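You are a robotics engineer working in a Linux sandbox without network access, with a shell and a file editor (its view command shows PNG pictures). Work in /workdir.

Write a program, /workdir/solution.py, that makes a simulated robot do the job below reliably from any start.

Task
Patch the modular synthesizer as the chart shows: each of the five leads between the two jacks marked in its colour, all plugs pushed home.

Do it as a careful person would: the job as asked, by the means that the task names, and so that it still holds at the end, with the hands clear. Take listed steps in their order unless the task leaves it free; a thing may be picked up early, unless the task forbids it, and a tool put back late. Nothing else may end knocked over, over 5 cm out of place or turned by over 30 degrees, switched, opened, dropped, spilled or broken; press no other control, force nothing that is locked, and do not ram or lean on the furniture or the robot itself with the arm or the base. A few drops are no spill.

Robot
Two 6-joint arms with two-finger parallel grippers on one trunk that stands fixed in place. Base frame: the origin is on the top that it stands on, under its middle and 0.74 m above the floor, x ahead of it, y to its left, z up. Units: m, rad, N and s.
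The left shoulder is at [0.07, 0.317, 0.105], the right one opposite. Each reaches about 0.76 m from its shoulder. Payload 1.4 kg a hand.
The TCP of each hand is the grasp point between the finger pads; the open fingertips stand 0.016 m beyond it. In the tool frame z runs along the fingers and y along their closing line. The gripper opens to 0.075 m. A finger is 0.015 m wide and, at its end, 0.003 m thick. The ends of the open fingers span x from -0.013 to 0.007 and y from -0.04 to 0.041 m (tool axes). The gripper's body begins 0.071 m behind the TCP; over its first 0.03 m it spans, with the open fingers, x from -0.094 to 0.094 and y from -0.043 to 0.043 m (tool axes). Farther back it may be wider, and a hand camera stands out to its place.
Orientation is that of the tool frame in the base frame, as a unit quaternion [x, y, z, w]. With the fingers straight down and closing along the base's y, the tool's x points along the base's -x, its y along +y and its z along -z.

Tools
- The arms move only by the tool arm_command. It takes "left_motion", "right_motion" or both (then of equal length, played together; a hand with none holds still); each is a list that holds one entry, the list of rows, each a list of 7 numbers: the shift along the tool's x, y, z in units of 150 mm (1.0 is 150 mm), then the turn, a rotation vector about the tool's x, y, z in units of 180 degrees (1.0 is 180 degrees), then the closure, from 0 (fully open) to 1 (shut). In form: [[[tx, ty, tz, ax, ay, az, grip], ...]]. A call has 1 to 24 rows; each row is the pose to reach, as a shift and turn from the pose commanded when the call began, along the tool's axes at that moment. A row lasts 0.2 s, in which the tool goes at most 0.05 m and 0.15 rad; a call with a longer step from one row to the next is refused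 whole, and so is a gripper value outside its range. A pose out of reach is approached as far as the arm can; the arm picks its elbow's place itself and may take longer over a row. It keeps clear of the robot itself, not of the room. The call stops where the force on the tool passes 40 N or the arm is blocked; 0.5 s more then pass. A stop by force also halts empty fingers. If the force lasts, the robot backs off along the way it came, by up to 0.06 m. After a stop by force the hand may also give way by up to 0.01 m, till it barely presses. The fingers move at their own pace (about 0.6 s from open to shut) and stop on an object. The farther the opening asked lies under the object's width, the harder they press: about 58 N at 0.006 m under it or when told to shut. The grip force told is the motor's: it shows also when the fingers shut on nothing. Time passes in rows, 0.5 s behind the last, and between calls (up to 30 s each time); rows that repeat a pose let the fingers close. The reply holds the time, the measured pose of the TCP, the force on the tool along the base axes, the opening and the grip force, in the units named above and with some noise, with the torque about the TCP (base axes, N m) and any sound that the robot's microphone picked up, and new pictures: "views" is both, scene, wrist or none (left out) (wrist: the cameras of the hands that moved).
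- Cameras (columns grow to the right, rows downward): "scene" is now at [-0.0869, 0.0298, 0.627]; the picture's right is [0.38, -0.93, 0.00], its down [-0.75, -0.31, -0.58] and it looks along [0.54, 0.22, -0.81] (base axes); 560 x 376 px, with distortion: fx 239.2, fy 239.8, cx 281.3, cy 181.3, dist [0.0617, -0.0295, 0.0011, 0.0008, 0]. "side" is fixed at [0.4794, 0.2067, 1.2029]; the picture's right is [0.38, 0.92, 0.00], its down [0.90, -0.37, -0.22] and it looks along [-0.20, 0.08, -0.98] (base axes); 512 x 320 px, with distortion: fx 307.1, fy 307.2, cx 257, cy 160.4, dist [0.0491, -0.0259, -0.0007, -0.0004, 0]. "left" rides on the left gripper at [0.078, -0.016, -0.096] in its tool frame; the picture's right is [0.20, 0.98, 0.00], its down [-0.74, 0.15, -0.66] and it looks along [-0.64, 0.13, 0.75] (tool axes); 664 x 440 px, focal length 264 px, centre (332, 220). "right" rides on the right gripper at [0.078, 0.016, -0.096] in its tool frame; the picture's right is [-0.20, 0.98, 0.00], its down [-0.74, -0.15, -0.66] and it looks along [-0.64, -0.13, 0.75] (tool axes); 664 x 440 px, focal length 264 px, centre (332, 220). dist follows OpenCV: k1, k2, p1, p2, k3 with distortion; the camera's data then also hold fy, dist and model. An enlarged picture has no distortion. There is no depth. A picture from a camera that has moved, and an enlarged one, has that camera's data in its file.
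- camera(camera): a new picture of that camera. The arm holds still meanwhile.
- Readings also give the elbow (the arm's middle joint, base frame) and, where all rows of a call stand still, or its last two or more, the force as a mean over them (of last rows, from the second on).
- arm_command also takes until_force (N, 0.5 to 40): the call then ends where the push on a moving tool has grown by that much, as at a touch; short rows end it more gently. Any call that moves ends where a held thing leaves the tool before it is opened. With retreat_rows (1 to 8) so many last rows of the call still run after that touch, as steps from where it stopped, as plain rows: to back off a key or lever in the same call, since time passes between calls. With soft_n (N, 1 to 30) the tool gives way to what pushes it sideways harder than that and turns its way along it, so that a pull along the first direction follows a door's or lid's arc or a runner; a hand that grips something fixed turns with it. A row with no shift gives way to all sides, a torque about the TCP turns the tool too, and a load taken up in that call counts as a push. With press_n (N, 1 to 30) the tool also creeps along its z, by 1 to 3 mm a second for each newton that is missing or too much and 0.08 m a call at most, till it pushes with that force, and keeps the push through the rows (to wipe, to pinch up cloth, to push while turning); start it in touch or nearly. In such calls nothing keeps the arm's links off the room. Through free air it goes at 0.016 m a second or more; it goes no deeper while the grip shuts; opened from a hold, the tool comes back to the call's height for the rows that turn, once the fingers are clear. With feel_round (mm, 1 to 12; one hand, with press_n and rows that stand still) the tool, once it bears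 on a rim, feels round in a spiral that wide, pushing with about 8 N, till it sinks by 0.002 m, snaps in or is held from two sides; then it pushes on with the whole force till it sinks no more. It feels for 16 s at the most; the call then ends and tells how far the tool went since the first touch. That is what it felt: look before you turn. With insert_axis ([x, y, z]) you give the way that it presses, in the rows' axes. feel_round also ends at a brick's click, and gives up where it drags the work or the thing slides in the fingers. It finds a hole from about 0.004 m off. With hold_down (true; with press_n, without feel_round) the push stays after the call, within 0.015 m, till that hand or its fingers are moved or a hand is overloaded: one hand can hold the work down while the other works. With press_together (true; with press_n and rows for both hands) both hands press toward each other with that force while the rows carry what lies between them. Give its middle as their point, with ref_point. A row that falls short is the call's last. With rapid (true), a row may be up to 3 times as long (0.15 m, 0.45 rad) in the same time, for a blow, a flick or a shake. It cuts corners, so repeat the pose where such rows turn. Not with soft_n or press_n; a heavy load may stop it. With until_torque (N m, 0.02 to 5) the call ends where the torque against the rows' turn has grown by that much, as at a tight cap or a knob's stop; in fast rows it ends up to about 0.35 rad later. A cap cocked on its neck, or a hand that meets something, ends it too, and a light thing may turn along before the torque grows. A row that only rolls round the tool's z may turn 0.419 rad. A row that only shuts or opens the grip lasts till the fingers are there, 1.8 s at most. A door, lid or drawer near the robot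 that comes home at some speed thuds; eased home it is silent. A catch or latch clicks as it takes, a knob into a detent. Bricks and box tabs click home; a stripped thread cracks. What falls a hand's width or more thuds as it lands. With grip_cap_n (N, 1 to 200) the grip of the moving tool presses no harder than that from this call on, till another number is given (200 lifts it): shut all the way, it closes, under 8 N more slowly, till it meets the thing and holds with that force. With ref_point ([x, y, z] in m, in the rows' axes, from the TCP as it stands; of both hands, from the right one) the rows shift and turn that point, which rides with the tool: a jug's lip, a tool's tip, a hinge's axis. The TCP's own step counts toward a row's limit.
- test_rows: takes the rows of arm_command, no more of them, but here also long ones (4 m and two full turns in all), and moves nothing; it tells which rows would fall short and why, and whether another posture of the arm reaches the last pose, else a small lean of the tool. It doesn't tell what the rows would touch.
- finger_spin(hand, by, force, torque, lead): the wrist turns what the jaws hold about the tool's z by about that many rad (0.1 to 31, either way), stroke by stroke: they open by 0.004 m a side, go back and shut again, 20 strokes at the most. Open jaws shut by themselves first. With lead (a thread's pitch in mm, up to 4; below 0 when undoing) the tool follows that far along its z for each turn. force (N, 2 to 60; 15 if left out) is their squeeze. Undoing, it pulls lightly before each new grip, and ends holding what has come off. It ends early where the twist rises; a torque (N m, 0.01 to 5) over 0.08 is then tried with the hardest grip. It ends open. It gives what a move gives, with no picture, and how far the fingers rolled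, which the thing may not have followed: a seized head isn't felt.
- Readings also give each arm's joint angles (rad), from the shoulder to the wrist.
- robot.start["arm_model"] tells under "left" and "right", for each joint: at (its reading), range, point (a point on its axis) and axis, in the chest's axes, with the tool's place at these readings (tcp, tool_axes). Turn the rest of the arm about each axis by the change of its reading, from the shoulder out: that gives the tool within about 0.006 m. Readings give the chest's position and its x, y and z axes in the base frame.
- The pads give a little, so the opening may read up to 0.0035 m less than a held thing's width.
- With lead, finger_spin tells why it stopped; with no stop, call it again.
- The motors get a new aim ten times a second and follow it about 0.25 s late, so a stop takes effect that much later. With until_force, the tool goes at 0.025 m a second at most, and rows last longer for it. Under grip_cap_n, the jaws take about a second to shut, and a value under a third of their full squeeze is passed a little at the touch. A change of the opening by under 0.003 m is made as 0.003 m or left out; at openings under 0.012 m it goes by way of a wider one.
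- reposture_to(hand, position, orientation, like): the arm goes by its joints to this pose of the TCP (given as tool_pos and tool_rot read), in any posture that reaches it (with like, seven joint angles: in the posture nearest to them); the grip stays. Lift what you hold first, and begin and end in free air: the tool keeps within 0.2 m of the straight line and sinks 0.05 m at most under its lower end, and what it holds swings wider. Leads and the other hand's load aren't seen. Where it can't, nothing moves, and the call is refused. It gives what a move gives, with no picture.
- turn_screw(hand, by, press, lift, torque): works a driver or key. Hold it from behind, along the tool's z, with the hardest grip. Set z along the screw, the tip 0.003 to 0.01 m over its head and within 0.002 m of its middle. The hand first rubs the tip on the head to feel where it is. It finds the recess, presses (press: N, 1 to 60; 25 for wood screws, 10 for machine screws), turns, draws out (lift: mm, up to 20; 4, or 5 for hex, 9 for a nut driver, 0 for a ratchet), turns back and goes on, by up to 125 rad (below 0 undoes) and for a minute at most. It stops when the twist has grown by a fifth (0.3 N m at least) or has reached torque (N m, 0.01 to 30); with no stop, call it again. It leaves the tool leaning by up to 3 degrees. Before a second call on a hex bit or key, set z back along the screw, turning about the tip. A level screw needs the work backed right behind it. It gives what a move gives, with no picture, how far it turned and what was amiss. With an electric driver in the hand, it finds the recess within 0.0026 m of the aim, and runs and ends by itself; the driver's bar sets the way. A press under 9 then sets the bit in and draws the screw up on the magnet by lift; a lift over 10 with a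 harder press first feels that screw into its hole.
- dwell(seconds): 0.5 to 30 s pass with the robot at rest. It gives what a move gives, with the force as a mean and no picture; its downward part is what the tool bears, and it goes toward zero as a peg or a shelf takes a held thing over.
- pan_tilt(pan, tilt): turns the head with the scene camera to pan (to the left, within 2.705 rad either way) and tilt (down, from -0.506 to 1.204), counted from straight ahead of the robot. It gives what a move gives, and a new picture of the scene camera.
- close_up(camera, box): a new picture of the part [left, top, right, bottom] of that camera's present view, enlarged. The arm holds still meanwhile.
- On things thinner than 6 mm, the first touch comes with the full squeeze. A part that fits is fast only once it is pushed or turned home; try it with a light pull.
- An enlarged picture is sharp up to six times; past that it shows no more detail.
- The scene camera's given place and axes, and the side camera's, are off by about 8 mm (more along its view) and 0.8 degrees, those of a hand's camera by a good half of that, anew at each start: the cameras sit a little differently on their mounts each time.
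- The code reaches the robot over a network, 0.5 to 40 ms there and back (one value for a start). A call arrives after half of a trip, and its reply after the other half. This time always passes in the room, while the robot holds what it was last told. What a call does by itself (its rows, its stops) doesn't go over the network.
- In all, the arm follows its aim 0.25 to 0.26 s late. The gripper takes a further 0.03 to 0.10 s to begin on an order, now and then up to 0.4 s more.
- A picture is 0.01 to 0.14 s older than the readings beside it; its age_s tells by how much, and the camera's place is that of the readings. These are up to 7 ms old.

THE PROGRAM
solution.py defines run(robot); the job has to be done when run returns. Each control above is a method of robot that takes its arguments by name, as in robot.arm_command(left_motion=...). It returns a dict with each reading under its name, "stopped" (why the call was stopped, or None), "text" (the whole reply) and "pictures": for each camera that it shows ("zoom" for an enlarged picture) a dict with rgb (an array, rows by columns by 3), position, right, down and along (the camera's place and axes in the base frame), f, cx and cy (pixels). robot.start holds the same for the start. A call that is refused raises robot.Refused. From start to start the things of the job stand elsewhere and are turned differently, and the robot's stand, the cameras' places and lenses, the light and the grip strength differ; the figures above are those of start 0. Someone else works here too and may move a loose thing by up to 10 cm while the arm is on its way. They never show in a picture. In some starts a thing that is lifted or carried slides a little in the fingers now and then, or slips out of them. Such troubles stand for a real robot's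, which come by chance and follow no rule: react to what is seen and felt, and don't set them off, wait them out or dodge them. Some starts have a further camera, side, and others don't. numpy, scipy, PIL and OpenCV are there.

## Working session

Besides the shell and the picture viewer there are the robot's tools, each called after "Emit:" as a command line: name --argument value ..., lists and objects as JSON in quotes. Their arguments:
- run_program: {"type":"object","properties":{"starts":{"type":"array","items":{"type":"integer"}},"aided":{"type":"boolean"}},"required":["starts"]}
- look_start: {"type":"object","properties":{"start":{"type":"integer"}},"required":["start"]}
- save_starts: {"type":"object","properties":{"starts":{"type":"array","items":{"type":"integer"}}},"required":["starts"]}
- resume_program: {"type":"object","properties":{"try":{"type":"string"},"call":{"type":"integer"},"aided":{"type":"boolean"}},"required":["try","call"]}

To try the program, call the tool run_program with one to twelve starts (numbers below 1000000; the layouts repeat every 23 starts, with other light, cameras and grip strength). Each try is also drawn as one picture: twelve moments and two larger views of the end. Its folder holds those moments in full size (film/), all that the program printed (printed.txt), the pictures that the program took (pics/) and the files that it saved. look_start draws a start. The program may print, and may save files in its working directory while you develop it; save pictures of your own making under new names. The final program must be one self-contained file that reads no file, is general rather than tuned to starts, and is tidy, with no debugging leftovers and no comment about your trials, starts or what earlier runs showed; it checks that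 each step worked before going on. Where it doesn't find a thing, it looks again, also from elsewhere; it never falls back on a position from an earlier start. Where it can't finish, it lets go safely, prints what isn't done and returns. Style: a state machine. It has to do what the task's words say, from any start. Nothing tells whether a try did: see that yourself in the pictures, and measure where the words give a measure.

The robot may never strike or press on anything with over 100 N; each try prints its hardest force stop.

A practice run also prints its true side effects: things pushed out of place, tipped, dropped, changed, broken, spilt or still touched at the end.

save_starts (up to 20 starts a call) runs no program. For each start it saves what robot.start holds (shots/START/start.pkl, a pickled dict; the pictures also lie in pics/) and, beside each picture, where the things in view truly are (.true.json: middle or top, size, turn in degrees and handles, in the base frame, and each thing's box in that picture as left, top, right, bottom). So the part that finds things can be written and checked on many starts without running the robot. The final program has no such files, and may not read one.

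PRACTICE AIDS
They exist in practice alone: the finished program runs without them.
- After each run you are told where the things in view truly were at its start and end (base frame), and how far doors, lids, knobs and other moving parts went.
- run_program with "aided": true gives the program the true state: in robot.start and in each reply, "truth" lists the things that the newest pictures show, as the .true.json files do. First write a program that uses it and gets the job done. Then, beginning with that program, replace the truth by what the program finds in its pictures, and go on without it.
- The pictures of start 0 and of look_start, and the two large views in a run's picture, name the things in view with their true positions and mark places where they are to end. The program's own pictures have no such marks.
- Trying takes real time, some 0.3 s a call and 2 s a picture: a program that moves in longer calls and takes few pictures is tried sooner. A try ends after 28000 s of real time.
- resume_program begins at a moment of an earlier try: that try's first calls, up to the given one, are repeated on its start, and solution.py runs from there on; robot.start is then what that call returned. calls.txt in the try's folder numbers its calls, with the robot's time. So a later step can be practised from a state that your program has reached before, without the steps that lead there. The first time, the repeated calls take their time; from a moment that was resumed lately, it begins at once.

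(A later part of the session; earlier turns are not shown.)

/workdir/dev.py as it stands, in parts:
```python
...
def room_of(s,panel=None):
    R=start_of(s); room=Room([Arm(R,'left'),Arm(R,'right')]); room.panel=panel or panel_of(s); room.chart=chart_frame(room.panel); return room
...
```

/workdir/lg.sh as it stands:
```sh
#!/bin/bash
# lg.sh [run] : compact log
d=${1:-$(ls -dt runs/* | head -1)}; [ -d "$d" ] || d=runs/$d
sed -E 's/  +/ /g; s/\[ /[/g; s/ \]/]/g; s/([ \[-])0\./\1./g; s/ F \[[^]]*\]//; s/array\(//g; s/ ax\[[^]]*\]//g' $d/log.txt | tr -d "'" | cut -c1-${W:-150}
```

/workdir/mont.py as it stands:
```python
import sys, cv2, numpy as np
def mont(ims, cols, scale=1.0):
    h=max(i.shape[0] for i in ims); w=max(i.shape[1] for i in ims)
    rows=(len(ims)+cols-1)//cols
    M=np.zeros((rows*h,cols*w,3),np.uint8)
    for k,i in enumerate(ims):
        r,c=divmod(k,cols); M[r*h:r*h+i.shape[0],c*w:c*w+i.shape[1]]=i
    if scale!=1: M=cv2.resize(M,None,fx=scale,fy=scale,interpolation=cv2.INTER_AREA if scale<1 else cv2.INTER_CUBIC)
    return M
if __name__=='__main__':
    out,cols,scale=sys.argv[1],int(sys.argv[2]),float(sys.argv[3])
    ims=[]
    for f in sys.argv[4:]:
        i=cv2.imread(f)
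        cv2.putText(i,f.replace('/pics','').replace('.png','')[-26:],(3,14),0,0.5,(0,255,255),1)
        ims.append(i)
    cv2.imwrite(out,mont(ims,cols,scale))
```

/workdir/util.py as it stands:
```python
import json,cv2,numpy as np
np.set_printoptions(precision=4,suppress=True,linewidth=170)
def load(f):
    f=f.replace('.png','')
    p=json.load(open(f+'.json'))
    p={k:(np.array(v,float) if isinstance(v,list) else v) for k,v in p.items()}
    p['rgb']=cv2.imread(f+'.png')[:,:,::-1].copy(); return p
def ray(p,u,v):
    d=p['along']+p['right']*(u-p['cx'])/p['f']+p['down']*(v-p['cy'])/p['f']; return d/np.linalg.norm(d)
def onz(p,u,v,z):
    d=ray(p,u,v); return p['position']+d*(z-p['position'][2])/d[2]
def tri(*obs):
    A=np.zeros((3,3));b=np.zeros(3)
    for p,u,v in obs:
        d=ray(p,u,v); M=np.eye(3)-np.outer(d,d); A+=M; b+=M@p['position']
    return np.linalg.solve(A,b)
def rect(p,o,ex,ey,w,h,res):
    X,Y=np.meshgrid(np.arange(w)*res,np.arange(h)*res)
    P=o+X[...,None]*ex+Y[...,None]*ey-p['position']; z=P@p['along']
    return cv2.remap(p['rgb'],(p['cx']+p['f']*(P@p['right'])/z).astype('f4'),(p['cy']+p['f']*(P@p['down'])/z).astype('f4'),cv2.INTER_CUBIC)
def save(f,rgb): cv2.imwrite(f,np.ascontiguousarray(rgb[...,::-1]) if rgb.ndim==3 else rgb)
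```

Emit:
run_program --starts '[0,2,3,5]' --aided true

```text
start 0: the program ran to its end; ended at 377 s after 349 calls; force stops 0; side effects: none; picture: runs/021_start0/film.png
truly, at the start (base frame, m): red patch lead middle [0.25, 0.752, 0.003]; red patch plug middle [0.289, 0.633, 0.007], turned -169.0 degrees; red patch plug middle [0.249, 0.627, 0.007], turned -169.0 degrees; yellow patch lead middle [0.272, -0.258, 0.003]; yellow patch plug middle [0.257, -0.134, 0.007], turned 0.0 degrees; yellow patch plug middle [0.297, -0.136, 0.007], turned -1.0 degrees; green patch lead middle [0.371, 0.716, 0.003]; green patch plug middle [0.412, 0.597, 0.007], turned -168.0 degrees; green patch plug middle [0.373, 0.591, 0.007], turned -168.0 degrees; blue patch lead middle [0.383, -0.141, 0.003]; blue patch plug middle [0.339, -0.024, 0.007], turned 14.0 degrees; blue patch plug middle [0.378, -0.016, 0.007], turned 15.0 degrees; purple patch lead middle [0.5, -0.245, 0.003]; purple patch plug middle [0.421, -0.148, 0.007], turned -152.0 degrees; purple patch plug middle [0.455, -0.129, 0.007], turned 29.0 degrees; modular synthesizer middle [0.23, 0.317, 0.04], turned -92.0 degrees
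truly, at the end (base frame, m): red patch lead middle [0.25, 0.752, 0.003]; red patch plug middle [0.289, 0.633, 0.007], turned -169.0 degrees; red patch plug middle [0.249, 0.627, 0.007], turned -169.0 degrees; yellow patch lead middle [0.147, 0.378, 0.1]; yellow patch plug middle [0.204, 0.318, 0.074], turned -60.0 degrees; yellow patch plug middle [0.162, 0.381, 0.074], turned -173.0 degrees; green patch lead middle [0.371, 0.716, 0.003]; green patch plug middle [0.412, 0.597, 0.007], turned -168.0 degrees; green patch plug middle [0.373, 0.591, 0.007], turned -168.0 degrees; blue patch lead middle [0.391, -0.14, 0.003]; blue patch plug middle [0.34, -0.028, 0.007], turned 18.0 degrees; blue patch plug middle [0.375, -0.014, 0.007], turned 120.0 degrees; purple patch lead middle [0.143, 0.319, 0.104]; purple patch plug middle [0.187, 0.325, 0.141], turned -42.0 degrees; purple patch plug middle [0.157, 0.258, 0.074], turned 5.0 degrees; modular synthesizer middle [0.23, 0.317, 0.04], turned -92.0 degrees
HITCH 315 take_aim purple too many tries to meet the jack
HITCH 319 lay_down purple something holds the hand back
HITCH 324 inspect purple something holds the hand back
HITCH 330 inspect purple something holds the hand back
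HITCH 335 inspect purple the arm did not get there
HITCH 339 inspect purple the arm did not get there
HITCH 343 inspect purple the arm did not get there
HITCH 347 inspect purple the arm did not get there
seated 3 home 3 t 377.4 calls 349

start 2: the program ran to its end; ended at 893 s after 792 calls; force stops 0; side effects: none; picture: runs/021_start2/film.png
truly, at the start (base frame, m): red patch lead middle [0.288, 0.696, 0.003]; red patch plug middle [0.3, 0.571, 0.007], turned 178.0 degrees; red patch plug middle [0.26, 0.574, 0.007], turned 178.0 degrees; yellow patch lead middle [0.201, -0.286, 0.003]; yellow patch plug middle [0.252, -0.172, 0.007], turned -31.0 degrees; yellow patch plug middle [0.286, -0.194, 0.007], turned -32.0 degrees; green patch lead middle [0.481, 0.741, 0.003]; green patch plug middle [0.455, 0.617, 0.007], turned 152.0 degrees; green patch plug middle [0.421, 0.637, 0.007], turned 151.0 degrees; blue patch lead middle [0.34, -0.217, 0.003]; blue patch plug middle [0.324, -0.094, 0.007], turned 0.0 degrees; blue patch plug middle [0.364, -0.095, 0.007], turned 0.0 degrees; purple patch lead middle [0.469, -0.289, 0.003]; purple patch plug middle [0.416, -0.175, 0.007], turned 18.0 degrees; purple patch plug middle [0.455, -0.165, 0.007], turned 17.0 degrees; modular synthesizer middle [0.239, 0.204, 0.04], turned -91.0 degrees
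truly, at the end (base frame, m): red patch lead middle [0.309, 0.373, 0.08]; red patch plug middle [0.233, 0.312, 0.074], turned 48.0 degrees; red patch plug middle [0.222, 0.466, 0.007], turned -116.0 degrees; yellow patch lead middle [0.191, 0.329, 0.11]; yellow patch plug middle [0.187, 0.252, 0.074], turned -96.0 degrees; yellow patch plug middle [0.145, 0.315, 0.074], turned 67.0 degrees; green patch lead middle [0.172, 0.409, 0.064]; green patch plug middle [0.291, 0.477, 0.007], turned -102.0 degrees; green patch plug middle [0.189, 0.313, 0.074], turned 59.0 degrees; blue patch lead middle [0.171, 0.153, 0.176]; blue patch plug middle [0.228, 0.188, 0.074], turned -76.0 degrees; blue patch plug middle [0.182, 0.127, 0.074], turned 36.0 degrees; purple patch lead middle [0.167, 0.196, 0.18]; purple patch plug middle [0.141, 0.191, 0.074], turned -80.0 degrees; purple patch plug middle [0.143, 0.253, 0.074], turned 170.0 degrees; modular synthesizer middle [0.213, 0.251, 0.04], turned -92.0 degrees
HITCH 321 search green something holds the hand back
HITCH 448 carry green something holds the hand back
HITCH 479 turn_plug green stopped in row 3 (left hand): the held thing left the tool; 
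HITCH 507 turn_plug green stopped in row 3 (left hand): the held thing left the tool; 
HITCH 756 search red no plug found that can be taken
HITCH 792 search red no plug found that can be taken
seated 8 home 8 t 892.9 calls 792

start 3: the program ran to its end; ended at 739 s after 661 calls; force stops 0; side effects: none; picture: runs/021_start3/film.png
truly, at the start (base frame, m): red patch lead middle [0.313, 0.777, 0.003]; red patch plug middle [0.297, 0.653, 0.007], turned 165.0 degrees; red patch plug middle [0.259, 0.664, 0.007], turned 166.0 degrees; yellow patch lead middle [0.342, -0.123, 0.009]; yellow patch plug middle [0.36, -0.037, 0.007], turned 22.0 degrees; yellow patch plug middle [0.397, -0.023, 0.007], turned 22.0 degrees; green patch lead middle [0.476, 0.693, 0.003]; green patch plug middle [0.459, 0.57, 0.007], turned 164.0 degrees; green patch plug middle [0.42, 0.581, 0.007], turned 165.0 degrees; blue patch lead middle [0.317, -0.282, 0.003]; blue patch plug middle [0.285, -0.162, 0.007], turned 96.0 degrees; blue patch plug middle [0.325, -0.157, 0.007], turned 8.0 degrees; purple patch lead middle [0.401, -0.285, 0.003]; purple patch plug middle [0.363, -0.166, 0.007], turned 4.0 degrees; purple patch plug middle [0.403, -0.16, 0.007], turned 11.0 degrees; modular synthesizer middle [0.249, 0.208, 0.04], turned -88.0 degrees
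truly, at the end (base frame, m): red patch lead middle [0.313, 0.777, 0.003]; red patch plug middle [0.297, 0.653, 0.007], turned 165.0 degrees; red patch plug middle [0.259, 0.664, 0.007], turned 166.0 degrees; yellow patch lead middle [0.229, 0.12, 0.08]; yellow patch plug middle [0.295, 0.035, 0.032], turned 168.0 degrees; yellow patch plug middle [0.223, 0.207, 0.074], turned -5.0 degrees; green patch lead middle [0.293, 0.2, 0.14]; green patch plug middle [0.27, 0.084, 0.074], turned 107.0 degrees; green patch plug middle [0.221, 0.269, 0.074], turned 64.0 degrees; blue patch lead middle [0.179, 0.11, 0.135]; blue patch plug middle [0.268, 0.146, 0.074], turned -134.0 degrees; blue patch plug middle [0.207, 0.017, 0.029], turned 117.0 degrees; purple patch lead middle [0.137, 0.164, 0.175]; purple patch plug middle [0.18, 0.144, 0.074], turned -82.0 degrees; purple patch plug middle [0.179, 0.206, 0.074], turned 166.0 degrees; patch chart middle [0.442, 0.24, 0.144], turned -92.0 degrees
HITCH 43 turn_plug yellow stopped in row 10 (left hand): the held thing left the tool;
HITCH 66 turn_plug yellow stopped in row 16 (left hand): the held thing left the tool;
HITCH 122 regrip yellow the plug has left the jack
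HITCH 190 search yellow no plug found that can be taken
HITCH 661 search blue no plug found that can be taken
seated 6 home 6 t 738.8 calls 661

start 5: the program ran to its end; ended at 1155 s after 988 calls; force stops 0; side effects: none; picture: runs/021_start5/film.png
truly, at the start (base frame, m): red patch lead middle [0.276, 0.742, 0.003]; red patch plug middle [0.299, 0.619, 0.007], turned -177.0 degrees; red patch plug middle [0.259, 0.618, 0.007], turned -177.0 degrees; yellow patch lead middle [0.291, -0.264, 0.003]; yellow patch plug middle [0.238, -0.15, 0.007], turned 18.0 degrees; yellow patch plug middle [0.277, -0.14, 0.007], turned 17.0 degrees; green patch lead middle [0.446, 0.656, 0.003]; green patch plug middle [0.477, 0.535, 0.007], turned -173.0 degrees; green patch plug middle [0.437, 0.531, 0.007], turned -173.0 degrees; blue patch lead middle [0.361, -0.212, 0.003]; blue patch plug middle [0.323, -0.093, 0.007], turned 10.0 degrees; blue patch plug middle [0.362, -0.087, 0.007], turned 11.0 degrees; purple patch lead middle [0.445, -0.275, 0.003]; purple patch plug middle [0.406, -0.156, 0.007], turned 11.0 degrees; purple patch plug middle [0.445, -0.15, 0.007], turned 10.0 degrees; modular synthesizer middle [0.237, 0.293, 0.04], turned -92.0 degrees
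truly, at the end (base frame, m): red patch lead middle [0.211, 0.379, 0.188]; red patch plug middle [0.172, 0.419, 0.074], turned 0.0 degrees; red patch plug middle [0.258, 0.354, 0.074], turned 85.0 degrees; yellow patch lead middle [0.226, 0.349, 0.1]; yellow patch plug middle [0.17, 0.357, 0.074], turned 113.0 degrees; yellow patch plug middle [0.211, 0.294, 0.074], turned -75.0 degrees; green patch lead middle [0.273, 0.286, 0.096]; green patch plug middle [0.251, 0.168, 0.074], turned 114.0 degrees; green patch plug middle [0.213, 0.356, 0.074], turned 50.0 degrees; blue patch lead middle [0.234, 0.179, 0.103]; blue patch plug middle [0.207, 0.17, 0.074], turned 90.0 degrees; blue patch plug middle [0.253, 0.23, 0.074], turned -63.0 degrees; purple patch lead middle [0.156, 0.138, 0.054]; purple patch plug middle [0.165, 0.233, 0.074], turned -87.0 degrees; purple patch plug middle [0.265, 0.057, 0.007], turned 116.0 degrees; modular synthesizer middle [0.237, 0.293, 0.04], turned -92.0 degrees
HITCH 262 carry purple something holds the hand back
HITCH 304 carry purple something holds the hand back
HITCH 342 turn_plug purple stopped in row 3 (left hand): the held thing left the tool; 
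HITCH 379 turn_plug purple stopped in row 4 (left hand): the held thing left the tool; 
HITCH 895 turn_plug purple stopped in row 13 (left hand): the held thing left the tool;
HITCH 936 turn_plug purple stopped in row 1 (left hand): the held thing left the tool; 
HITCH 975 turn_plug purple stopped in row 15 (left hand): the held thing left the tool;
seated 9 home 9 t 1154.5 calls 988
```

```bash
cd /workdir && cat > st.sh <<'E'
#!/bin/bash
# st.sh RUN : one-line story of states
./lg.sh $1 | awk '/^==/{ if($2=="choose_lead"){printf "\n[%s] ",$5} else if($2=="search"||$2=="revisit"){printf "%s:%s ",$2,$3} else if($2!="choose_jack"&&$2!="withdraw"&&$2!="check"&&$2!="take"){printf "%s%s ",substr($2,1,4),($2=="turn_plug"||$2=="take_aim"||$2=="lay_down")?$5:""} } /^HITCH/{printf "<<%s>> ",substr($0,7,28)}'; echo
E
cat > seg.sh <<'E'
#!/bin/bash
# seg.sh RUN FROM TO : log between state headers with these call numbers
./lg.sh $1 | awk -v a=$2 -v b=$3 '/^==/{f=($5>=a&&$5<b)} f' | grep -v "${X:-route\|pic call}"
E
chmod +x st.sh seg.sh; for s in 0 2 3 5; do echo "--- $s"; ./st.sh 021_start$s; done
```

```text
--- 0
surv 
[4] search:yellow appr turn25 turn45 carr take53 alig ente regr pres 
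[83] search:yellow appr turn98 turn112 carr take122 alig ente regr pres 
[149] search:purple appr lay_162 appr turn185 turn200 carr take207 alig ente regr pres 
[234] search:purple appr search:purple appr turn251 turn269 carr take279 alig back take285 alig back take291 alig back take297 alig back take303 alig back take309 alig back take315 <<too many tries to meet the j>> reco lay_317 <<something holds the hand bac>> reco insp <<something holds the hand bac>> reco insp <<something holds the hand bac>> reco insp <<the arm did not get there>> reco insp <<the arm did not get there>> reco insp <<the arm did not get there>> reco insp <<the arm did not get there>> reco 
--- 2
surv 
[6] search:yellow appr turn27 turn46 carr take53 alig ente regr pres 
[79] search:yellow appr turn94 turn108 carr take116 alig ente regr pres 
[143] search:purple appr lay_157 appr turn181 turn195 carr take201 alig ente regr pres 
[230] search:purple appr turn245 turn262 carr take271 alig ente regr pres regr pres 
[317] search:green <<something holds the hand bac>> reco insp 
[330] search:green appr turn348 turn368 carr take376 alig ente back take391 alig ente regr pres 
[416] search:green appr turn431 turn445 carr <<something holds the hand bac>> reco lay_450 appr appr turn472 <<stopped in row 3 (left hand)>> reco insp 
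[485] search:green appr turn500 <<stopped in row 3 (left hand)>> reco insp 
[513] search:blue appr turn534 turn553 carr take560 alig ente regr pres 
[587] search:blue appr turn602 turn617 carr take625 alig ente regr pres 
[651] search:red appr turn671 turn689 carr take698 alig ente regr pres 
[732] search:red <<no plug found that can be ta>> reco insp 
[768] search:red <<no plug found that can be ta>> 
--- 3
surv 
[5] search:yellow appr turn24 turn39 <<stopped in row 10 (left hand>> reco 
[45] search:yellow appr turn58 <<stopped in row 16 (left hand>> reco 
[68] search:yellow appr turn80 turn96 carr take103 alig ente regr <<the plug has left the jack>> reco 
[124] search:yellow appr turn136 carr take139 alig ente regr pres 
[167] search:yellow <<no plug found that can be ta>> reco insp 
[196] search:purple appr lay_209 appr turn237 turn251 carr take257 alig ente regr pres 
[287] search:purple appr turn302 turn316 carr take325 alig ente regr pres 
[350] search:green appr turn369 turn387 carr take394 alig ente regr pres 
[422] search:green appr appr turn448 turn464 carr take475 turn477 turn496 carr take509 alig ente regr pres 
[533] search:blue appr lay_548 appr appr turn575 turn590 carr take598 alig ente regr pres 
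[625] search:blue appr search:blue <<no plug found that can be ta>> 
--- 5
surv 
[4] search:yellow appr turn25 turn44 carr take51 alig ente regr pres 
[79] search:yellow appr turn94 turn110 carr take120 alig ente regr pres 
[148] search:purple appr lay_160 appr turn184 turn196 carr take204 alig ente regr pres 
[232] search:purple appr turn246 turn260 carr <<something holds the hand bac>> reco lay_264 appr appr turn288 turn302 carr <<something holds the hand bac>> reco insp 
[313] search:purple appr turn331 <<stopped in row 3 (left hand)>> reco insp 
[353] search:purple appr turn372 <<stopped in row 4 (left hand)>> reco insp 
[390] search:green appr turn406 turn420 carr take428 alig ente back take439 alig ente regr pres 
[466] search:green appr turn481 turn498 carr take510 alig ente regr pres 
[538] search:blue appr turn552 turn572 carr take580 alig ente regr pres 
[608] search:blue appr search:blue appr turn631 turn653 carr take664 alig ente back take675 alig ente back take688 alig ente back take703 alig ente regr pres regr pres 
[743] search:red appr turn763 turn776 carr take783 alig ente regr pres 
[808] search:red appr turn824 turn834 carr take843 alig ente regr pres 
[869] search:purple appr turn886 <<stopped in row 13 (left hand>> reco insp 
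[906] search:purple appr turn925 <<stopped in row 1 (left hand)>> reco insp 
[947] search:purple appr turn966 <<stopped in row 15 (left hand>> reco insp 
[986] fini 
```

View /workdir/runs/021_start0/film.png

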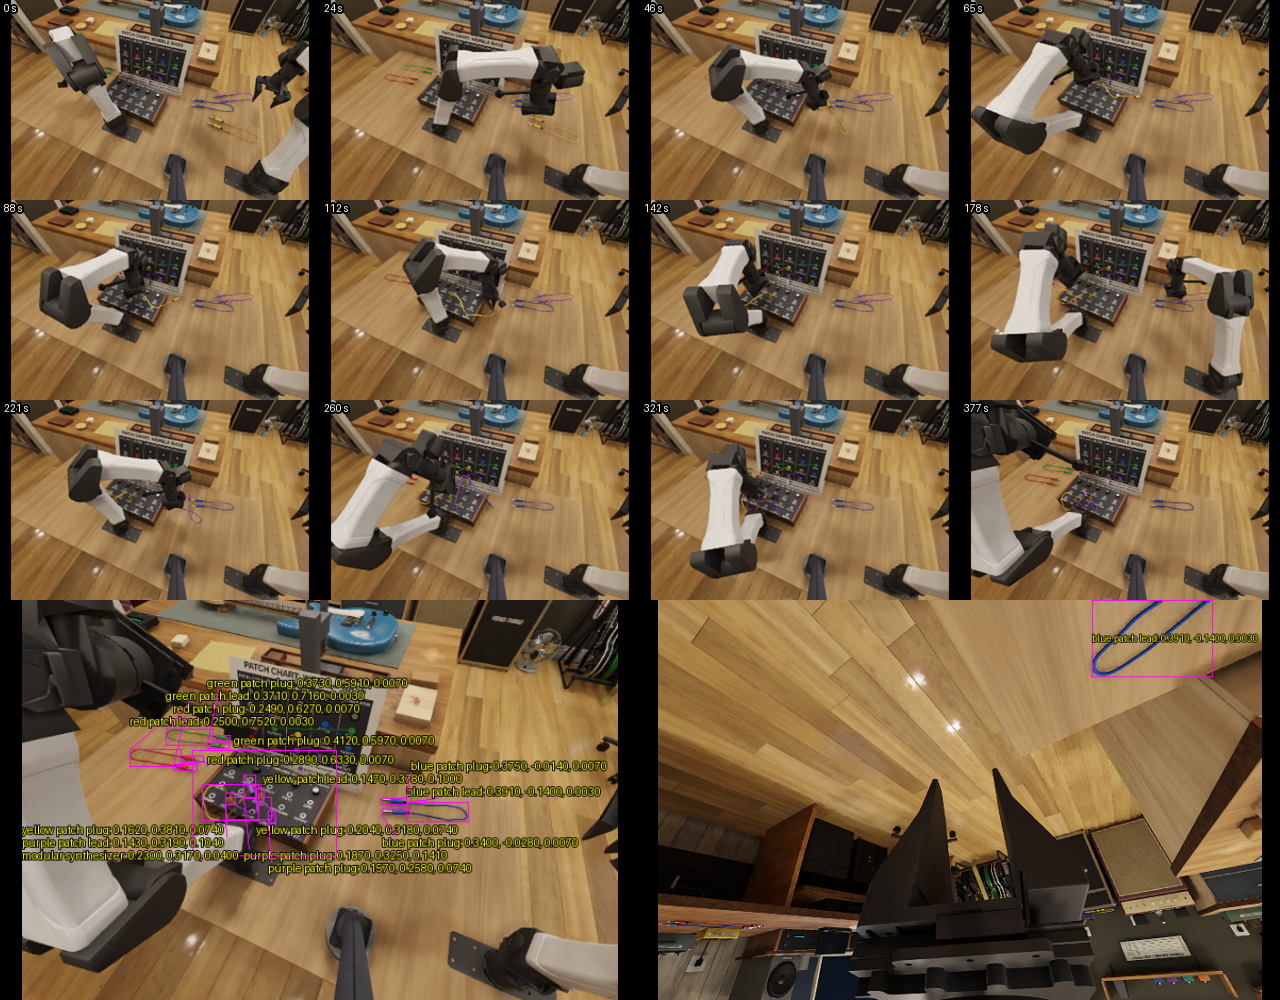

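```bash
cd /workdir && ./seg.sh 021_start0 251 292 | grep -v " l T" | cut -c1-135; ./seg.sh 021_start0 315 336 | cut -c1-135
```

```text
== turn_plug purple call 251 t280
 pivot ([.299, .144, .033]), push, 70, slant, 51, [-10., 12.]), L0.049, strain .000 w128)
 l t291.4 p [.28 .089 .078] z [-.06 -.16 -.99] f-110 err [.8 .8 .2] o .0132 6.1
 l t292.7 p [.287 .107 .078] z [-.06 -.18 -.98] f-110 err [-. -4.1 .1] o .0132 6.6
 l t296.5 p [.294 .127 .094] z [.06 .17 -.98] f-109 err [. -4.1 .3] o .0132 3.8
 held purple [.0037 .0008 .0196] dir175 pitch-9 s1.00 tip [-.0044 .0015 .0664]
 l t297.7 p [.297 .131 .094] z [.07 .18 -.98] f-109 err [.3 -6.1 .4] o .0134 4.1
 held purple [.0046 .0008 .0192] dir171 pitch-5 s0.99 tip [-.0002 .0015 .0665]
 l t298.6 p [.299 .134 .093] z [.07 .18 -.98] f-109 err [1.3 -6.2 -.8] o .0134 3.9
 held purple [.0055 .0007 .0189] dir160 pitch-2 s1.00 tip [.0035 .0014 .0664]
 l t299.8 p [.299 .134 .093] z [.07 .18 -.98] f-109 err [1. -6.3 -.8] o .0123 58.4
 l t300.9 p [.284 .1 .094] z [.07 .19 -.98] f-109 err [.3 -1.1 .1] o .0123 57.6
 held purple [.0058 .0007 .0183] dir159 pitch-2 s0.95 tip [.0039 .0014 .0657]
== turn_plug purple call 269 t301
 stance (2, 2) r0.102 pitch-1 .11 -106
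 stance (2, 2) r0.102 pitch-2 .11 -106
== carry purple call 269 t301
 l t313.0 p [.167 .328 .166] z [.18 .07 -.98] f-106 err [4.5 2.7 14.5] o .0123 58.6 left OOR: row 4 (row 4: joint 4 at its end (1 is at
== take_aim purple call 279 t313
 held purple [.005 .0008 .0198] dir166 pitch-1 s0.95 tip [.0034 .0012 .0672]
 panel [.1998 .314 .0623] [.3 .5 -6.2] 5
== align purple call 281 t313
 l t314.4 p [.154 .318 .141] z [.13 .06 -.99] f-106 err [8.4 3. 10.9] o .0123 58.1
 panel [.2003 .3126 .0629] [.3 .5 -6.1] 7
 tip [3.9 2.4 11.1] tilt [7.6 5.9] k1.000
== back_off purple call 283 t314
 l t316.1 p [.157 .319 .156] z [.28 .16 -.95] f-104 err [3.1 .7 9.] o .0123 57.5
 l t317.6 p [.164 .323 .161] z [.15 .08 -.99] f-106 err [4.1 .8 10.3] o .0123 57.8
== take_aim purple call 285 t318
 held purple [.0045 .001 .0208] dir163 pitch-1 s0.98 tip [.0032 .0013 .0682]
 panel [.2 .3134 .0618] [.1 .8 -6.2] 5
== align purple call 287 t318
 l t318.9 p [.151 .32 .143] z [.15 .07 -.99] f-106 err [7. 5.1 10.7] o .0123 57.6
 panel [.2001 .3127 .0623] [.1 .7 -6.] 7
 tip [1.9 5.4 12.] tilt [8.4 6.7] k1.000
== back_off purple call 289 t319
 l t320.7 p [.154 .32 .159] z [.29 .17 -.94] f-104 err [2.5 .5 10.4] o .0123 58.6
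 l t322.0 p [.164 .324 .162] z [.15 .08 -.99] f-106 err [4.4 1.8 10.7] o .0123 58.2
== take_aim purple call 291 t322
 held purple [.0049 .0009 .0201] dir162 pitch-1 s0.98 tip [.0034 .0013 .0676]
 panel [.2002 .3138 .062] [.3 .8 -6.1] 5
== take_aim purple call 315 t339
HITCH too many tries to meet the jack
== recover purple call 315 t339
 l t339.7 p [.163 .323 .161] z [.15 .08 -.98] f-106 err [3.6 1. 10.6] o .0123 58.6
 l t341.3 p [.157 .32 .193] z [.51 .29 -.81] f-100 err [-2.4 -2.4 12.3] o .0123 58.4
== lay_down purple call 317 t341
 drop purple [.2767 .0878 .0384] dir50 pitch150 s0.96
 l T t342.6 p [.178 .315 .194] z [.45 .27 -.85] f-103 err [-2.9 -3.8 12.9] o .0123 58.1
 l T t344.0 p [.157 .32 .192] z [.51 .3 -.81] f-100 err [-2.5 -2.2 11.5] o .0123 57.6
HITCH something holds the hand back
== recover purple call 319 t344
 l t344.9 p [.157 .32 .192] z [.52 .3 -.8] f-100 err [-2.9 -2.6 11.8] o .0333 .0
 l t346.6 p [.153 .316 .27] z [.71 .41 -.58] f-92 err [-15.1 -11.2 9.6] o .0333 .1
== inspect purple call 321 t347
 r T t347.4 p [.271 -.355 .22] z [.33 -.09 -.94] f165 err [-1.2 1.2 -.5] o .0333 .2
 l T t349.6 p [.18 .444 .297] z [.45 .51 -.74] f-91 err [-16.6 -14.6 30.3] o .0333 .0
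 l T t351.8 p [.166 .342 .284] z [.64 .45 -.62] f-92 err [-1.9 14. 23.5] o .0333 .0 left OOR: row 8 (row 8: joint 4 at its end (1 is at
HITCH something holds the hand back
== recover purple call 324 t352
 l t352.5 p [.166 .342 .284] z [.64 .45 -.62] f-92 err [-2. 14.1 23.4] o .0333 .1
 l t354.2 p [.175 .343 .363] z [.72 .5 -.49] f-85 err [-10.3 5.2 22.9] o .0333 .1
== inspect purple call 326 t354
 r T t355.0 p [.271 -.355 .22] z [.33 -.09 -.94] f165 err [-1.2 1.3 -.5] o .0333 .0
 l T t355.9 p [.177 .349 .363] z [.7 .51 -.5] f-85 err [-28.5 -160.5 69.8] o .0333 .1 left OOR: row 1 (row 1: the arm cant take that po
 l T t358.1 p [.139 .536 .245] z [.49 .4 -.78] f-92 err [61.2 -123.4 64.7] o .0333 .1
 l T t360.9 p [.171 .301 .374] z [.78 .48 -.41] f-83 err [-42.7 -162.1 62.4] o .0333 .2
HITCH something holds the hand back
== recover purple call 330 t361
 l t361.6 p [.17 .302 .373] z [.77 .48 -.41] f-83 err [-43.2 -161.8 62.2] o .0333 .0
 l t363.3 p [.133 .289 .442] z [.8 .56 -.21] f-69 err [-81. -174.5 51.3] o .0333 .1
== inspect purple call 332 t363
 r T t364.1 p [.271 -.355 .22] z [.33 -.09 -.94] f165 err [-1.2 1.3 -.4] o .0333 .0
 l T t365.3 p [.157 .366 .415] z [.71 .59 -.38] f-76 err [33.7 -273.7 185.5] o .0333 .0 left OOR: row 3 (row 3: joint 4 at its end (1 i
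 l T t366.0 p [.158 .366 .413] z [.71 .59 -.39] f-77 err [80.1 -293.6 232.8] o .0333 .0 left OOR: row 1 (row 1: joint 4 at its end (1 i
HITCH the arm did not get there
== recover purple call 335 t366
 l t366.8 p [.158 .366 .413] z [.71 .59 -.39] f-77 err [80.1 -293.6 232.8] o .0333 .0
 l t367.7 p [.151 .36 .419] z [.71 .59 -.38] f-76 err [72.4 -300.1 158.8] o .0333 .1 left OOR: row 2 (row 2: joint 4 at its end (1 is a
```

```bash
cd /workdir && grep -h "OOR" runs/021_start*/log.txt | sed 's/.*left OOR/OOR/; s/.*right OOR/rOOR/' | cut -c1-200 | sort | uniq -c | sort -rn | head -12; head -c 600 runs/021_start0/calls.txt; echo; grep -n "reach" runs/021_start0/calls.txt | head -3 | cut -c1-600; for s in 0 2 3 5; do grep -c OOR runs/021_start$s/log.txt; done; ./seg.sh 021_start0 269 270 | cut -c1-200; python3 -c "
from dev import *
r=room_of(0); print(r.arms[0].kin.range)"
```

```text
      2 OOR: row 1 (row 1: joint 4 at its end (1 is at the shoulder); short by 0.005 m and 0.0 rad)
      1 OOR: row 8 (row 8: joint 4 at its end (1 is at the shoulder); short by 0.015 m and 0.052 rad)
      1 OOR: row 4 (row 4: joint 4 at its end (1 is at the shoulder); short by 0.006 m and 0.105 rad)
      1 OOR: row 3 (row 3: joint 4 at its end (1 is at the shoulder); short by 0.012 m and 0.035 rad)
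      1 OOR: row 2 (row 2: joint 4 at its end (1 is at the shoulder); short by 0.016 m and 0.035 rad)
      1 OOR: row 2 (row 2: joint 4 at its end (1 is at the shoulder); short by 0.016 m and 0.0 rad)
      1 OOR: row 2 (row 2: joint 4 at its end (1 is at the shoulder); short by 0.014 m and 0.0 rad)
      1 OOR: row 2 (row 2: joint 4 at its end (1 is at the shoulder); short by 0.012 m and 0.035 rad)
      1 OOR: row 1 (row 1: the arm can't take that pose from this posture; short by 0.015 m and 0.052 rad)
      1 OOR: row 1 (row 1: joint 4 at its end (1 is at the shoulder); short by 0.035 m and 0.07 rad)
      1 OOR: row 1 (row 1: joint 4 at its end (1 is at the shoulder); short by 0.005 m and 0.017 rad)
1 3.9 s arm_command
2 6.1 s arm_command
3 7.4 s arm_command
4 7.5 s close_up
5 8.2 s close_up
6 11.7 s arm_command
7 13.8 s arm_command
8 15.9 s arm_command
9 18.1 s arm_command
10 20.2 s arm_command
11 22.3 s arm_command
12 24.4 s arm_command
13 26.7 s arm_command
14 27.6 s arm_command
15 27.6 s close_up
16 29.0 s arm_command
17 29.1 s close_up
18 30.2 s arm_command
19 31.0 s arm_command
20 32.3 s arm_command
21 33.1 s arm_command
22 33.8 s arm_command
23 35.3 s arm_command
24 36.9 s arm_command
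25 36.9 s close_up
26 38.4 s arm_command
27 39.5 s arm_command
28 40.7 s arm_command
29 41.8 s arm
12
0
0
0
== turn_plug purple call 269 t301
 stance (2, 2) r0.102 pitch-1 .11 -106
 stance (2, 2) r0.102 pitch-2 .11 -106
== carry purple call 269 t301
 l T t302.9 p [.288 .097 .179] z [.24 .05 -.97] f-107 err [1.3 -1. -1.7] o .0123 57.4
 l T t304.0 p [.287 .136 .216] z [.32 . -.95] f-106 err [.8 -1.8 -1.8] o .0123 58.3
 l T t305.1 p [.282 .188 .226] z [.35 .01 -.94] f-106 err [1.9 -1.3 -.3] o .0123 58.0
 l T t306.2 p [.265 .232 .231] z [.39 .03 -.92] f-105 err [1.6 -1.5 .3] o .0123 57.5
 l T t307.4 p [.243 .269 .231] z [.43 .07 -.9] f-104 err [1.6 -.6 .7] o .0123 57.8
 l T t308.5 p [.215 .297 .228] z [.46 .12 -.88] f-103 err [.4 1. .6] o .0123 58.2
 l T t309.6 p [.188 .316 .221] z [.49 .2 -.85] f-102 err [-.2 1.2 .8] o .0123 57.3
 l T t310.7 p [.162 .326 .209] z [.5 .28 -.82] f-101 err [-.3 .7 -1.1] o .0123 57.6
 l T t311.7 p [.163 .324 .192] z [.39 .21 -.9] f-104 err [.3 -.4 .4] o .0123 58.0
 l t313.0 p [.167 .328 .166] z [.18 .07 -.98] f-106 err [4.5 2.7 14.5] o .0123 58.6 left OOR: row 4 (row 4: joint 4 at its end (1 is at the shoulder);
[[-2.5831  3.0194]
 [-1.5359  2.0595]
 [ 0.0349  3.0543]
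 [-1.5359  1.5359]
 [ 0.0349  3.1067]
 [-2.0595  2.0595]]
```

```bash
cd /workdir && ./seg.sh 021_start2 304 322 | tail -14 | cut -c1-125;  ./seg.sh 021_start2 416 508 | grep -v "loose\|grip (" | cut -c1-125
```

```text
 panel [.2084 .204 .067] [-1.5 1.1 -2.4] 6
 standing (2, 2) rise .0015 s0.89
== withdraw purple call 314 t346
 l t348.2 p [.147 .205 .194] z [.11 -.17 -.98] f-172 err [-38.5 -1.8 -24.] o .0278 .7
== choose_lead purple call 317 t350
== search green call 317 t350
 loose []
 grip False
 l T t354.2 p [.188 .24 .228] z [.29 -.19 -.94] f-159 err [-39.8 -26.1 -43.2] o .0281 3.3
 l T t356.6 p [.183 .208 .219] z [.34 -.18 -.92] f-170 err [-2.9 .7 .5] o .0274 .0
HITCH something holds the hand back
== recover green call 321 t357
 l t357.5 p [.183 .208 .218] z [.34 -.17 -.92] f-170 err [-2.6 .6 .] o .0337 .1
 l t359.3 p [.185 .207 .298] z [.58 -.3 -.76] f-165 err [-.4 .2 -.3] o .0337 .1
== choose_lead green call 416 t456
== search green call 416 t456
 l T t458.2 p [.201 .379 .272] z [.48 .32 -.82] f-125 err [-1.3 -1.5 -1.1] o .0274 .0
 l T t459.9 p [.194 .448 .221] z [.21 .23 -.95] f-132 err [-.3 .1 1.3] o .0274 .0
== approach green call 419 t460
 l T t463.0 p [.287 .463 .097] z [.34 -.17 -.93] f-159 err [.2 1. 2.6] o .0326 .1
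 l T t463.7 p [.287 .463 .081] z [.33 -.17 -.93] f-159 err [.1 1.7 2.3] o .0326 .0
 l t465.1 p [.299 .463 .038] z [.44 -.2 -.88] f-165 err [.2 1.8 .9] o .0326 .0
 l t466.2 p [.299 .464 .037] z [.43 -.2 -.88] f-165 err [.2 .6 -.6] o .0326 .0
 l t466.9 p [.299 .464 .037] z [.43 -.2 -.88] f-165 err [.2 .6 -1.2] o .0326 .0
== take green call 426 t467
 l t468.3 p [.308 .461 .023] z [.44 -.19 -.88] f-164 err [-2. 3.2 7.5] o .0326 .1
 l t469.0 p [.308 .461 .023] z [.44 -.19 -.88] f-164 err [-.9 2.7 5.3] o .0326 .1
 l t470.4 p [.308 .461 .022] z [.44 -.19 -.88] f-165 err [-.5 2.5 4.2] o .0126 52.4
 l t471.9 p [.279 .472 .074] z [.43 -.2 -.88] f-165 err [-.5 .1 -1.2] o .0126 52.7
== choose_jack green call 430 t472
 held green [-.0017 .0021 .0163] dir-178 pitch-64 s0.90 tip [-.0447 .0012 .0363]
== turn_plug green call 431 t472
 pivot ([.292, .417, .036]), push, -74, slant, 54, [-10., 21.]), L0.046, strain .000 w-138)
 l T t474.2 p [.268 .471 .064] z [.2 -.1 -.98] f155 err [.3 .2 -.3] o .0126 53.3
 l T t476.1 p [.271 .474 .072] z [.01 .08 -1.] f118 err [1. .6 -.5] o .0126 53.3
 l T t477.0 p [.276 .473 .077] z [-.04 .17 -.98] f106 err [.7 . -.5] o .0126 53.0
 l t478.2 p [.275 .473 .076] z [-.05 .16 -.99] f105 err [. . -1.] o .0133 6.2
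 l t479.9 p [.282 .449 .077] z [-.05 .17 -.98] f105 err [.5 -.3 -.3] o .0133 4.8
 l t483.6 p [.287 .434 .094] z [.1 -.33 -.94] f105 err [.8 2.7 .4] o .0133 4.5
 held green [.0082 .0025 .022] dir167 pitch-4 s1.00 tip [.0049 .0032 .0693]
 l t484.9 p [.29 .428 .094] z [.1 -.33 -.94] f105 err [.9 4.3 -.] o .0133 4.6
 held green [.0095 .0026 .0223] dir24 pitch2 s0.99 tip [.0114 .0034 .0697]
 l t485.8 p [.291 .424 .093] z [.1 -.33 -.94] f105 err [1.3 4.5 -.7] o .0133 4.3
 held green [.01 .0026 .0225] dir10 pitch5 s0.99 tip [.0148 .0035 .0698]
 l t486.9 p [.291 .424 .094] z [.1 -.32 -.94] f105 err [1. 4.1 -.5] o .0122 53.3
 l t488.1 p [.278 .462 .095] z [.1 -.34 -.94] f105 err [.5 -.5 .8] o .0122 53.1
 held green [.0085 .003 .0254] dir4 pitch6 s0.96 tip [.0142 .0035 .0726]
== turn_plug green call 445 t488
 stance (4, 0) r0.240 pitch7 .08 77
 stance (4, 0) r0.240 pitch6 .08 77
== carry green call 445 t488
 l T t489.9 p [.299 .424 .103] z [.04 -.33 -.94] f102 err [-1. .8 -2.8] o .0122 53.1
 l T t491.1 p [.314 .398 .116] z [-.01 -.21 -.98] f99 err [-1.6 18.7 -2.] o .0122 52.7
 l T t492.8 p [.287 .448 .099] z [.08 -.34 -.94] f104 err [.6 -1.9 .5] o .0122 52.7
HITCH something holds the hand back
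== recover green call 448 t493
 l t493.6 p [.287 .448 .099] z [.08 -.34 -.94] f104 err [.6 -1.8 .5] o .0122 52.7
 l t494.5 p [.287 .45 .127] z [.12 -.31 -.94] f103 err [.6 . -1.4] o .0122 53.0
== lay_down green call 450 t494
 drop green [.2945 .4742 .0428] dir-45 pitch155 s0.96
 l T t495.7 p [.275 .472 .121] z [.23 -.41 -.88] f115 err [-.3 -.5 .2] o .0122 52.9
 l T t496.9 p [.262 .498 .117] z [.39 -.46 -.8] f128 err [-1.1 -.4 .2] o .0122 52.5
 l T t497.6 p [.258 .508 .116] z [.44 -.46 -.77] f133 err [-.8 -.2 -.2] o .0122 52.9
 l t499.3 p [.285 .482 .072] z [.45 -.45 -.77] f133 err [-2.5 4.7 5.8] o .0122 53.1
 l t500.7 p [.284 .482 .073] z [.45 -.46 -.77] f134 err [-3.3 4.5 6.3] o .0333 .1
 l t501.8 p [.259 .508 .117] z [.45 -.46 -.77] f133 err [.2 .3 .9] o .0333 .1
== approach green call 456 t502
 l T t505.7 p [.233 .472 .104] z [.33 -.35 -.88] f-140 err [.2 .9 .2] o .0333 .0
 l T t509.4 p [.275 .483 .084] z [.21 -.22 -.95] f-56 err [-.1 1.2 -1.1] o .0333 .0
 l T t510.4 p [.279 .491 .081] z [.19 -.2 -.96] f-45 err [. 1.5 -.1] o .0333 .0
 l t511.4 p [.279 .491 .081] z [.19 -.2 -.96] f-45 err [. 1.7 .] o .0333 .0
== approach green call 461 t511
 l T t513.2 p [.258 .482 .079] z [.4 -.06 -.91] f-9 err [1. .7 .2] o .0333 .1
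 l t514.5 p [.279 .48 .042] z [.41 -.06 -.91] f-9 err [1.2 -.2 2.5] o .0333 .1
 l t515.5 p [.278 .479 .041] z [.4 -.06 -.91] f-9 err [1.2 .4 1.6] o .0333 .0
 l t516.2 p [.276 .479 .04] z [.4 -.07 -.91] f-9 err [1.3 . 2.1] o .0333 .2
== take green call 467 t516
 l t517.6 p [.284 .478 .02] z [.4 -.07 -.91] f-9 err [-1.6 1.3 6.3] o .0329 .0
 l t518.3 p [.284 .478 .02] z [.4 -.07 -.91] f-9 err [-.1 1. 3.1] o .0333 .1
 l t519.6 p [.285 .48 .02] z [.41 -.06 -.91] f-9 err [.9 2.6 2.9] o .0129 53.1
 l t521.2 p [.257 .482 .076] z [.39 -.07 -.92] f-9 err [-1.7 -.1 -2.8] o .0129 53.4
== choose_jack green call 471 t521
 held green [.0001 .0032 .0127] dir0 pitch61 s0.87 tip [.0418 .0036 .0355]
== turn_plug green call 472 t521
 pivot ([.232, .42 , .031]), push, -92, slant, 51, [-10., 7.]), L0.051, strain .000 w-165)
 l T t523.5 p [.252 .47 .068] z [.19 .02 -.98] f-51 err [-1.3 .5 -1.] o .0129 53.4
 l T t525.4 p [.238 .478 .072] z [.01 .17 -.99] f-92 err [.7 .2 -.] o .0129 52.5
 l t526.6 p [.238 .478 .072] z [.01 .17 -.99] f-92 err [-. .8 -.2] o .0133 6.0
 l t528.0 p [.238 .453 .071] z [.01 .17 -.98] f-92 err [1.4 .1 -.5] o .0133 5.9
 l t530.5 p [.238 .445 .088] z [. -.05 -1.] f-91 err [2.7 16. -2.3] o .0133 4.0
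 held green [-.0024 .0029 .0144] dir0 pitch44 s0.95 tip [.0307 .003 .0485]
HITCH stopped in row 3 (left hand): the held thing left the tool; the commanded pose is now the measured one
== recover green call 479 t533
 l t533.6 p [.234 .417 .089] z [-.01 -.11 -.99] f-91 err [. -.1 .] o .0329 .1
 l t535.3 p [.235 .416 .167] z [.06 -.04 -1.] f-92 err [.4 -1. -1.6] o .0329 .1
== inspect green call 481 t535
 r T t536.0 p [.272 -.356 .22] z [.33 -.09 -.94] f164 err [-.7 .4 .4] o .0337 .1
 l T t538.3 p [.151 .602 .177] z [.08 .2 -.98] f-92 err [.9 -1.2 -1.6] o .0329 .1
 l T t539.4 p [.079 .656 .179] z [.02 .29 -.96] f-92 err [.8 -3.5 -.8] o .0329 .0
 panel [.1838 .2492 .0715] [-.1 .2 -2.2] 10
 standing (2, 1) rise .0015 s0.48
 standing (1, 2) rise .0008 s0.82
 standing (3, 2) rise .0009 s0.88
 standing (2, 2) rise .0008 s0.90
 standing (1, 1) rise .0012 s0.83
== choose_lead green call 485 t539
== search green call 485 t539
 l T t542.3 p [.207 .527 .213] z [.17 .25 -.95] f-123 err [-.7 1.7 -.3] o .0329 .0
 l T t544.0 p [.227 .413 .221] z [.26 .17 -.95] f-145 err [.7 1.3 1.4] o .0329 .1
== approach green call 488 t544
 l T t548.3 p [.259 .462 .11] z [.25 -.01 -.97] f-39 err [. -.5 .4] o .0329 .0
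 l T t549.7 p [.25 .485 .081] z [.27 -.05 -.96] f-10 err [.2 -.2 .1] o .0329 .1
 l t550.9 p [.265 .482 .041] z [.27 -.05 -.96] f-12 err [1.1 -.4 1.8] o .0329 .0
 l t552.0 p [.265 .481 .039] z [.27 -.06 -.96] f-12 err [.9 -.9 -.4] o .0329 .0
 l t552.7 p [.264 .481 .04] z [.27 -.06 -.96] f-12 err [1.2 -1. -.2] o .0329 .0
== take green call 495 t553
 l t554.0 p [.269 .481 .02] z [.27 -.06 -.96] f-13 err [-.9 .3 4.6] o .0329 .2
 l t554.8 p [.269 .481 .02] z [.27 -.06 -.96] f-13 err [-.3 .1 2.8] o .0329 .1
 l t556.1 p [.27 .482 .02] z [.28 -.06 -.96] f-13 err [.6 1. 3.] o .0126 53.2
 l t557.7 p [.253 .483 .079] z [.27 -.07 -.96] f-12 err [.3 -1.1 -1.5] o .0126 53.4
== choose_jack green call 499 t558
 held green [-.0002 .0031 .011] dir0 pitch72 s0.95 tip [.0451 .0031 .0254]
== turn_plug green call 500 t558
 pivot ([.232, .42 , .032]), push, -92, slant, 52, [-20., 7.]), L0.050, strain .000 w-165)
 l T t559.8 p [.246 .469 .068] z [.1 .11 -.99] f-52 err [-1.1 -1. -1.5] o .0126 52.8
 l T t561.6 p [.237 .475 .068] z [.01 .33 -.94] f-92 err [-.1 -1.2 -1.6] o .0126 52.8
 l t562.8 p [.237 .475 .068] z [.01 .33 -.94] f-92 err [-.5 -.7 -1.5] o .0133 5.6
 l t564.2 p [.238 .453 .07] z [.02 .33 -.94] f-92 err [1.5 .9 -.1] o .0133 5.8
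 l t567.9 p [.238 .445 .086] z [. -.04 -1.] f-91 err [2.9 16.7 -2.7] o .0133 5.5
 held green [-.0021 .0028 .0123] dir0 pitch45 s0.93 tip [.0319 .0029 .0456]
HITCH stopped in row 3 (left hand): the held thing left the tool; the commanded pose is now the measured one
== recover green call 507 t570
 l t571.1 p [.238 .423 .087] z [.01 -.08 -1.] f-91 err [-.4 -1.1 -.1] o .0329 .1
 l t572.8 p [.238 .422 .164] z [.03 -.05 -1.] f-92 err [-.1 -1.9 -2.8] o .0329 .1
```

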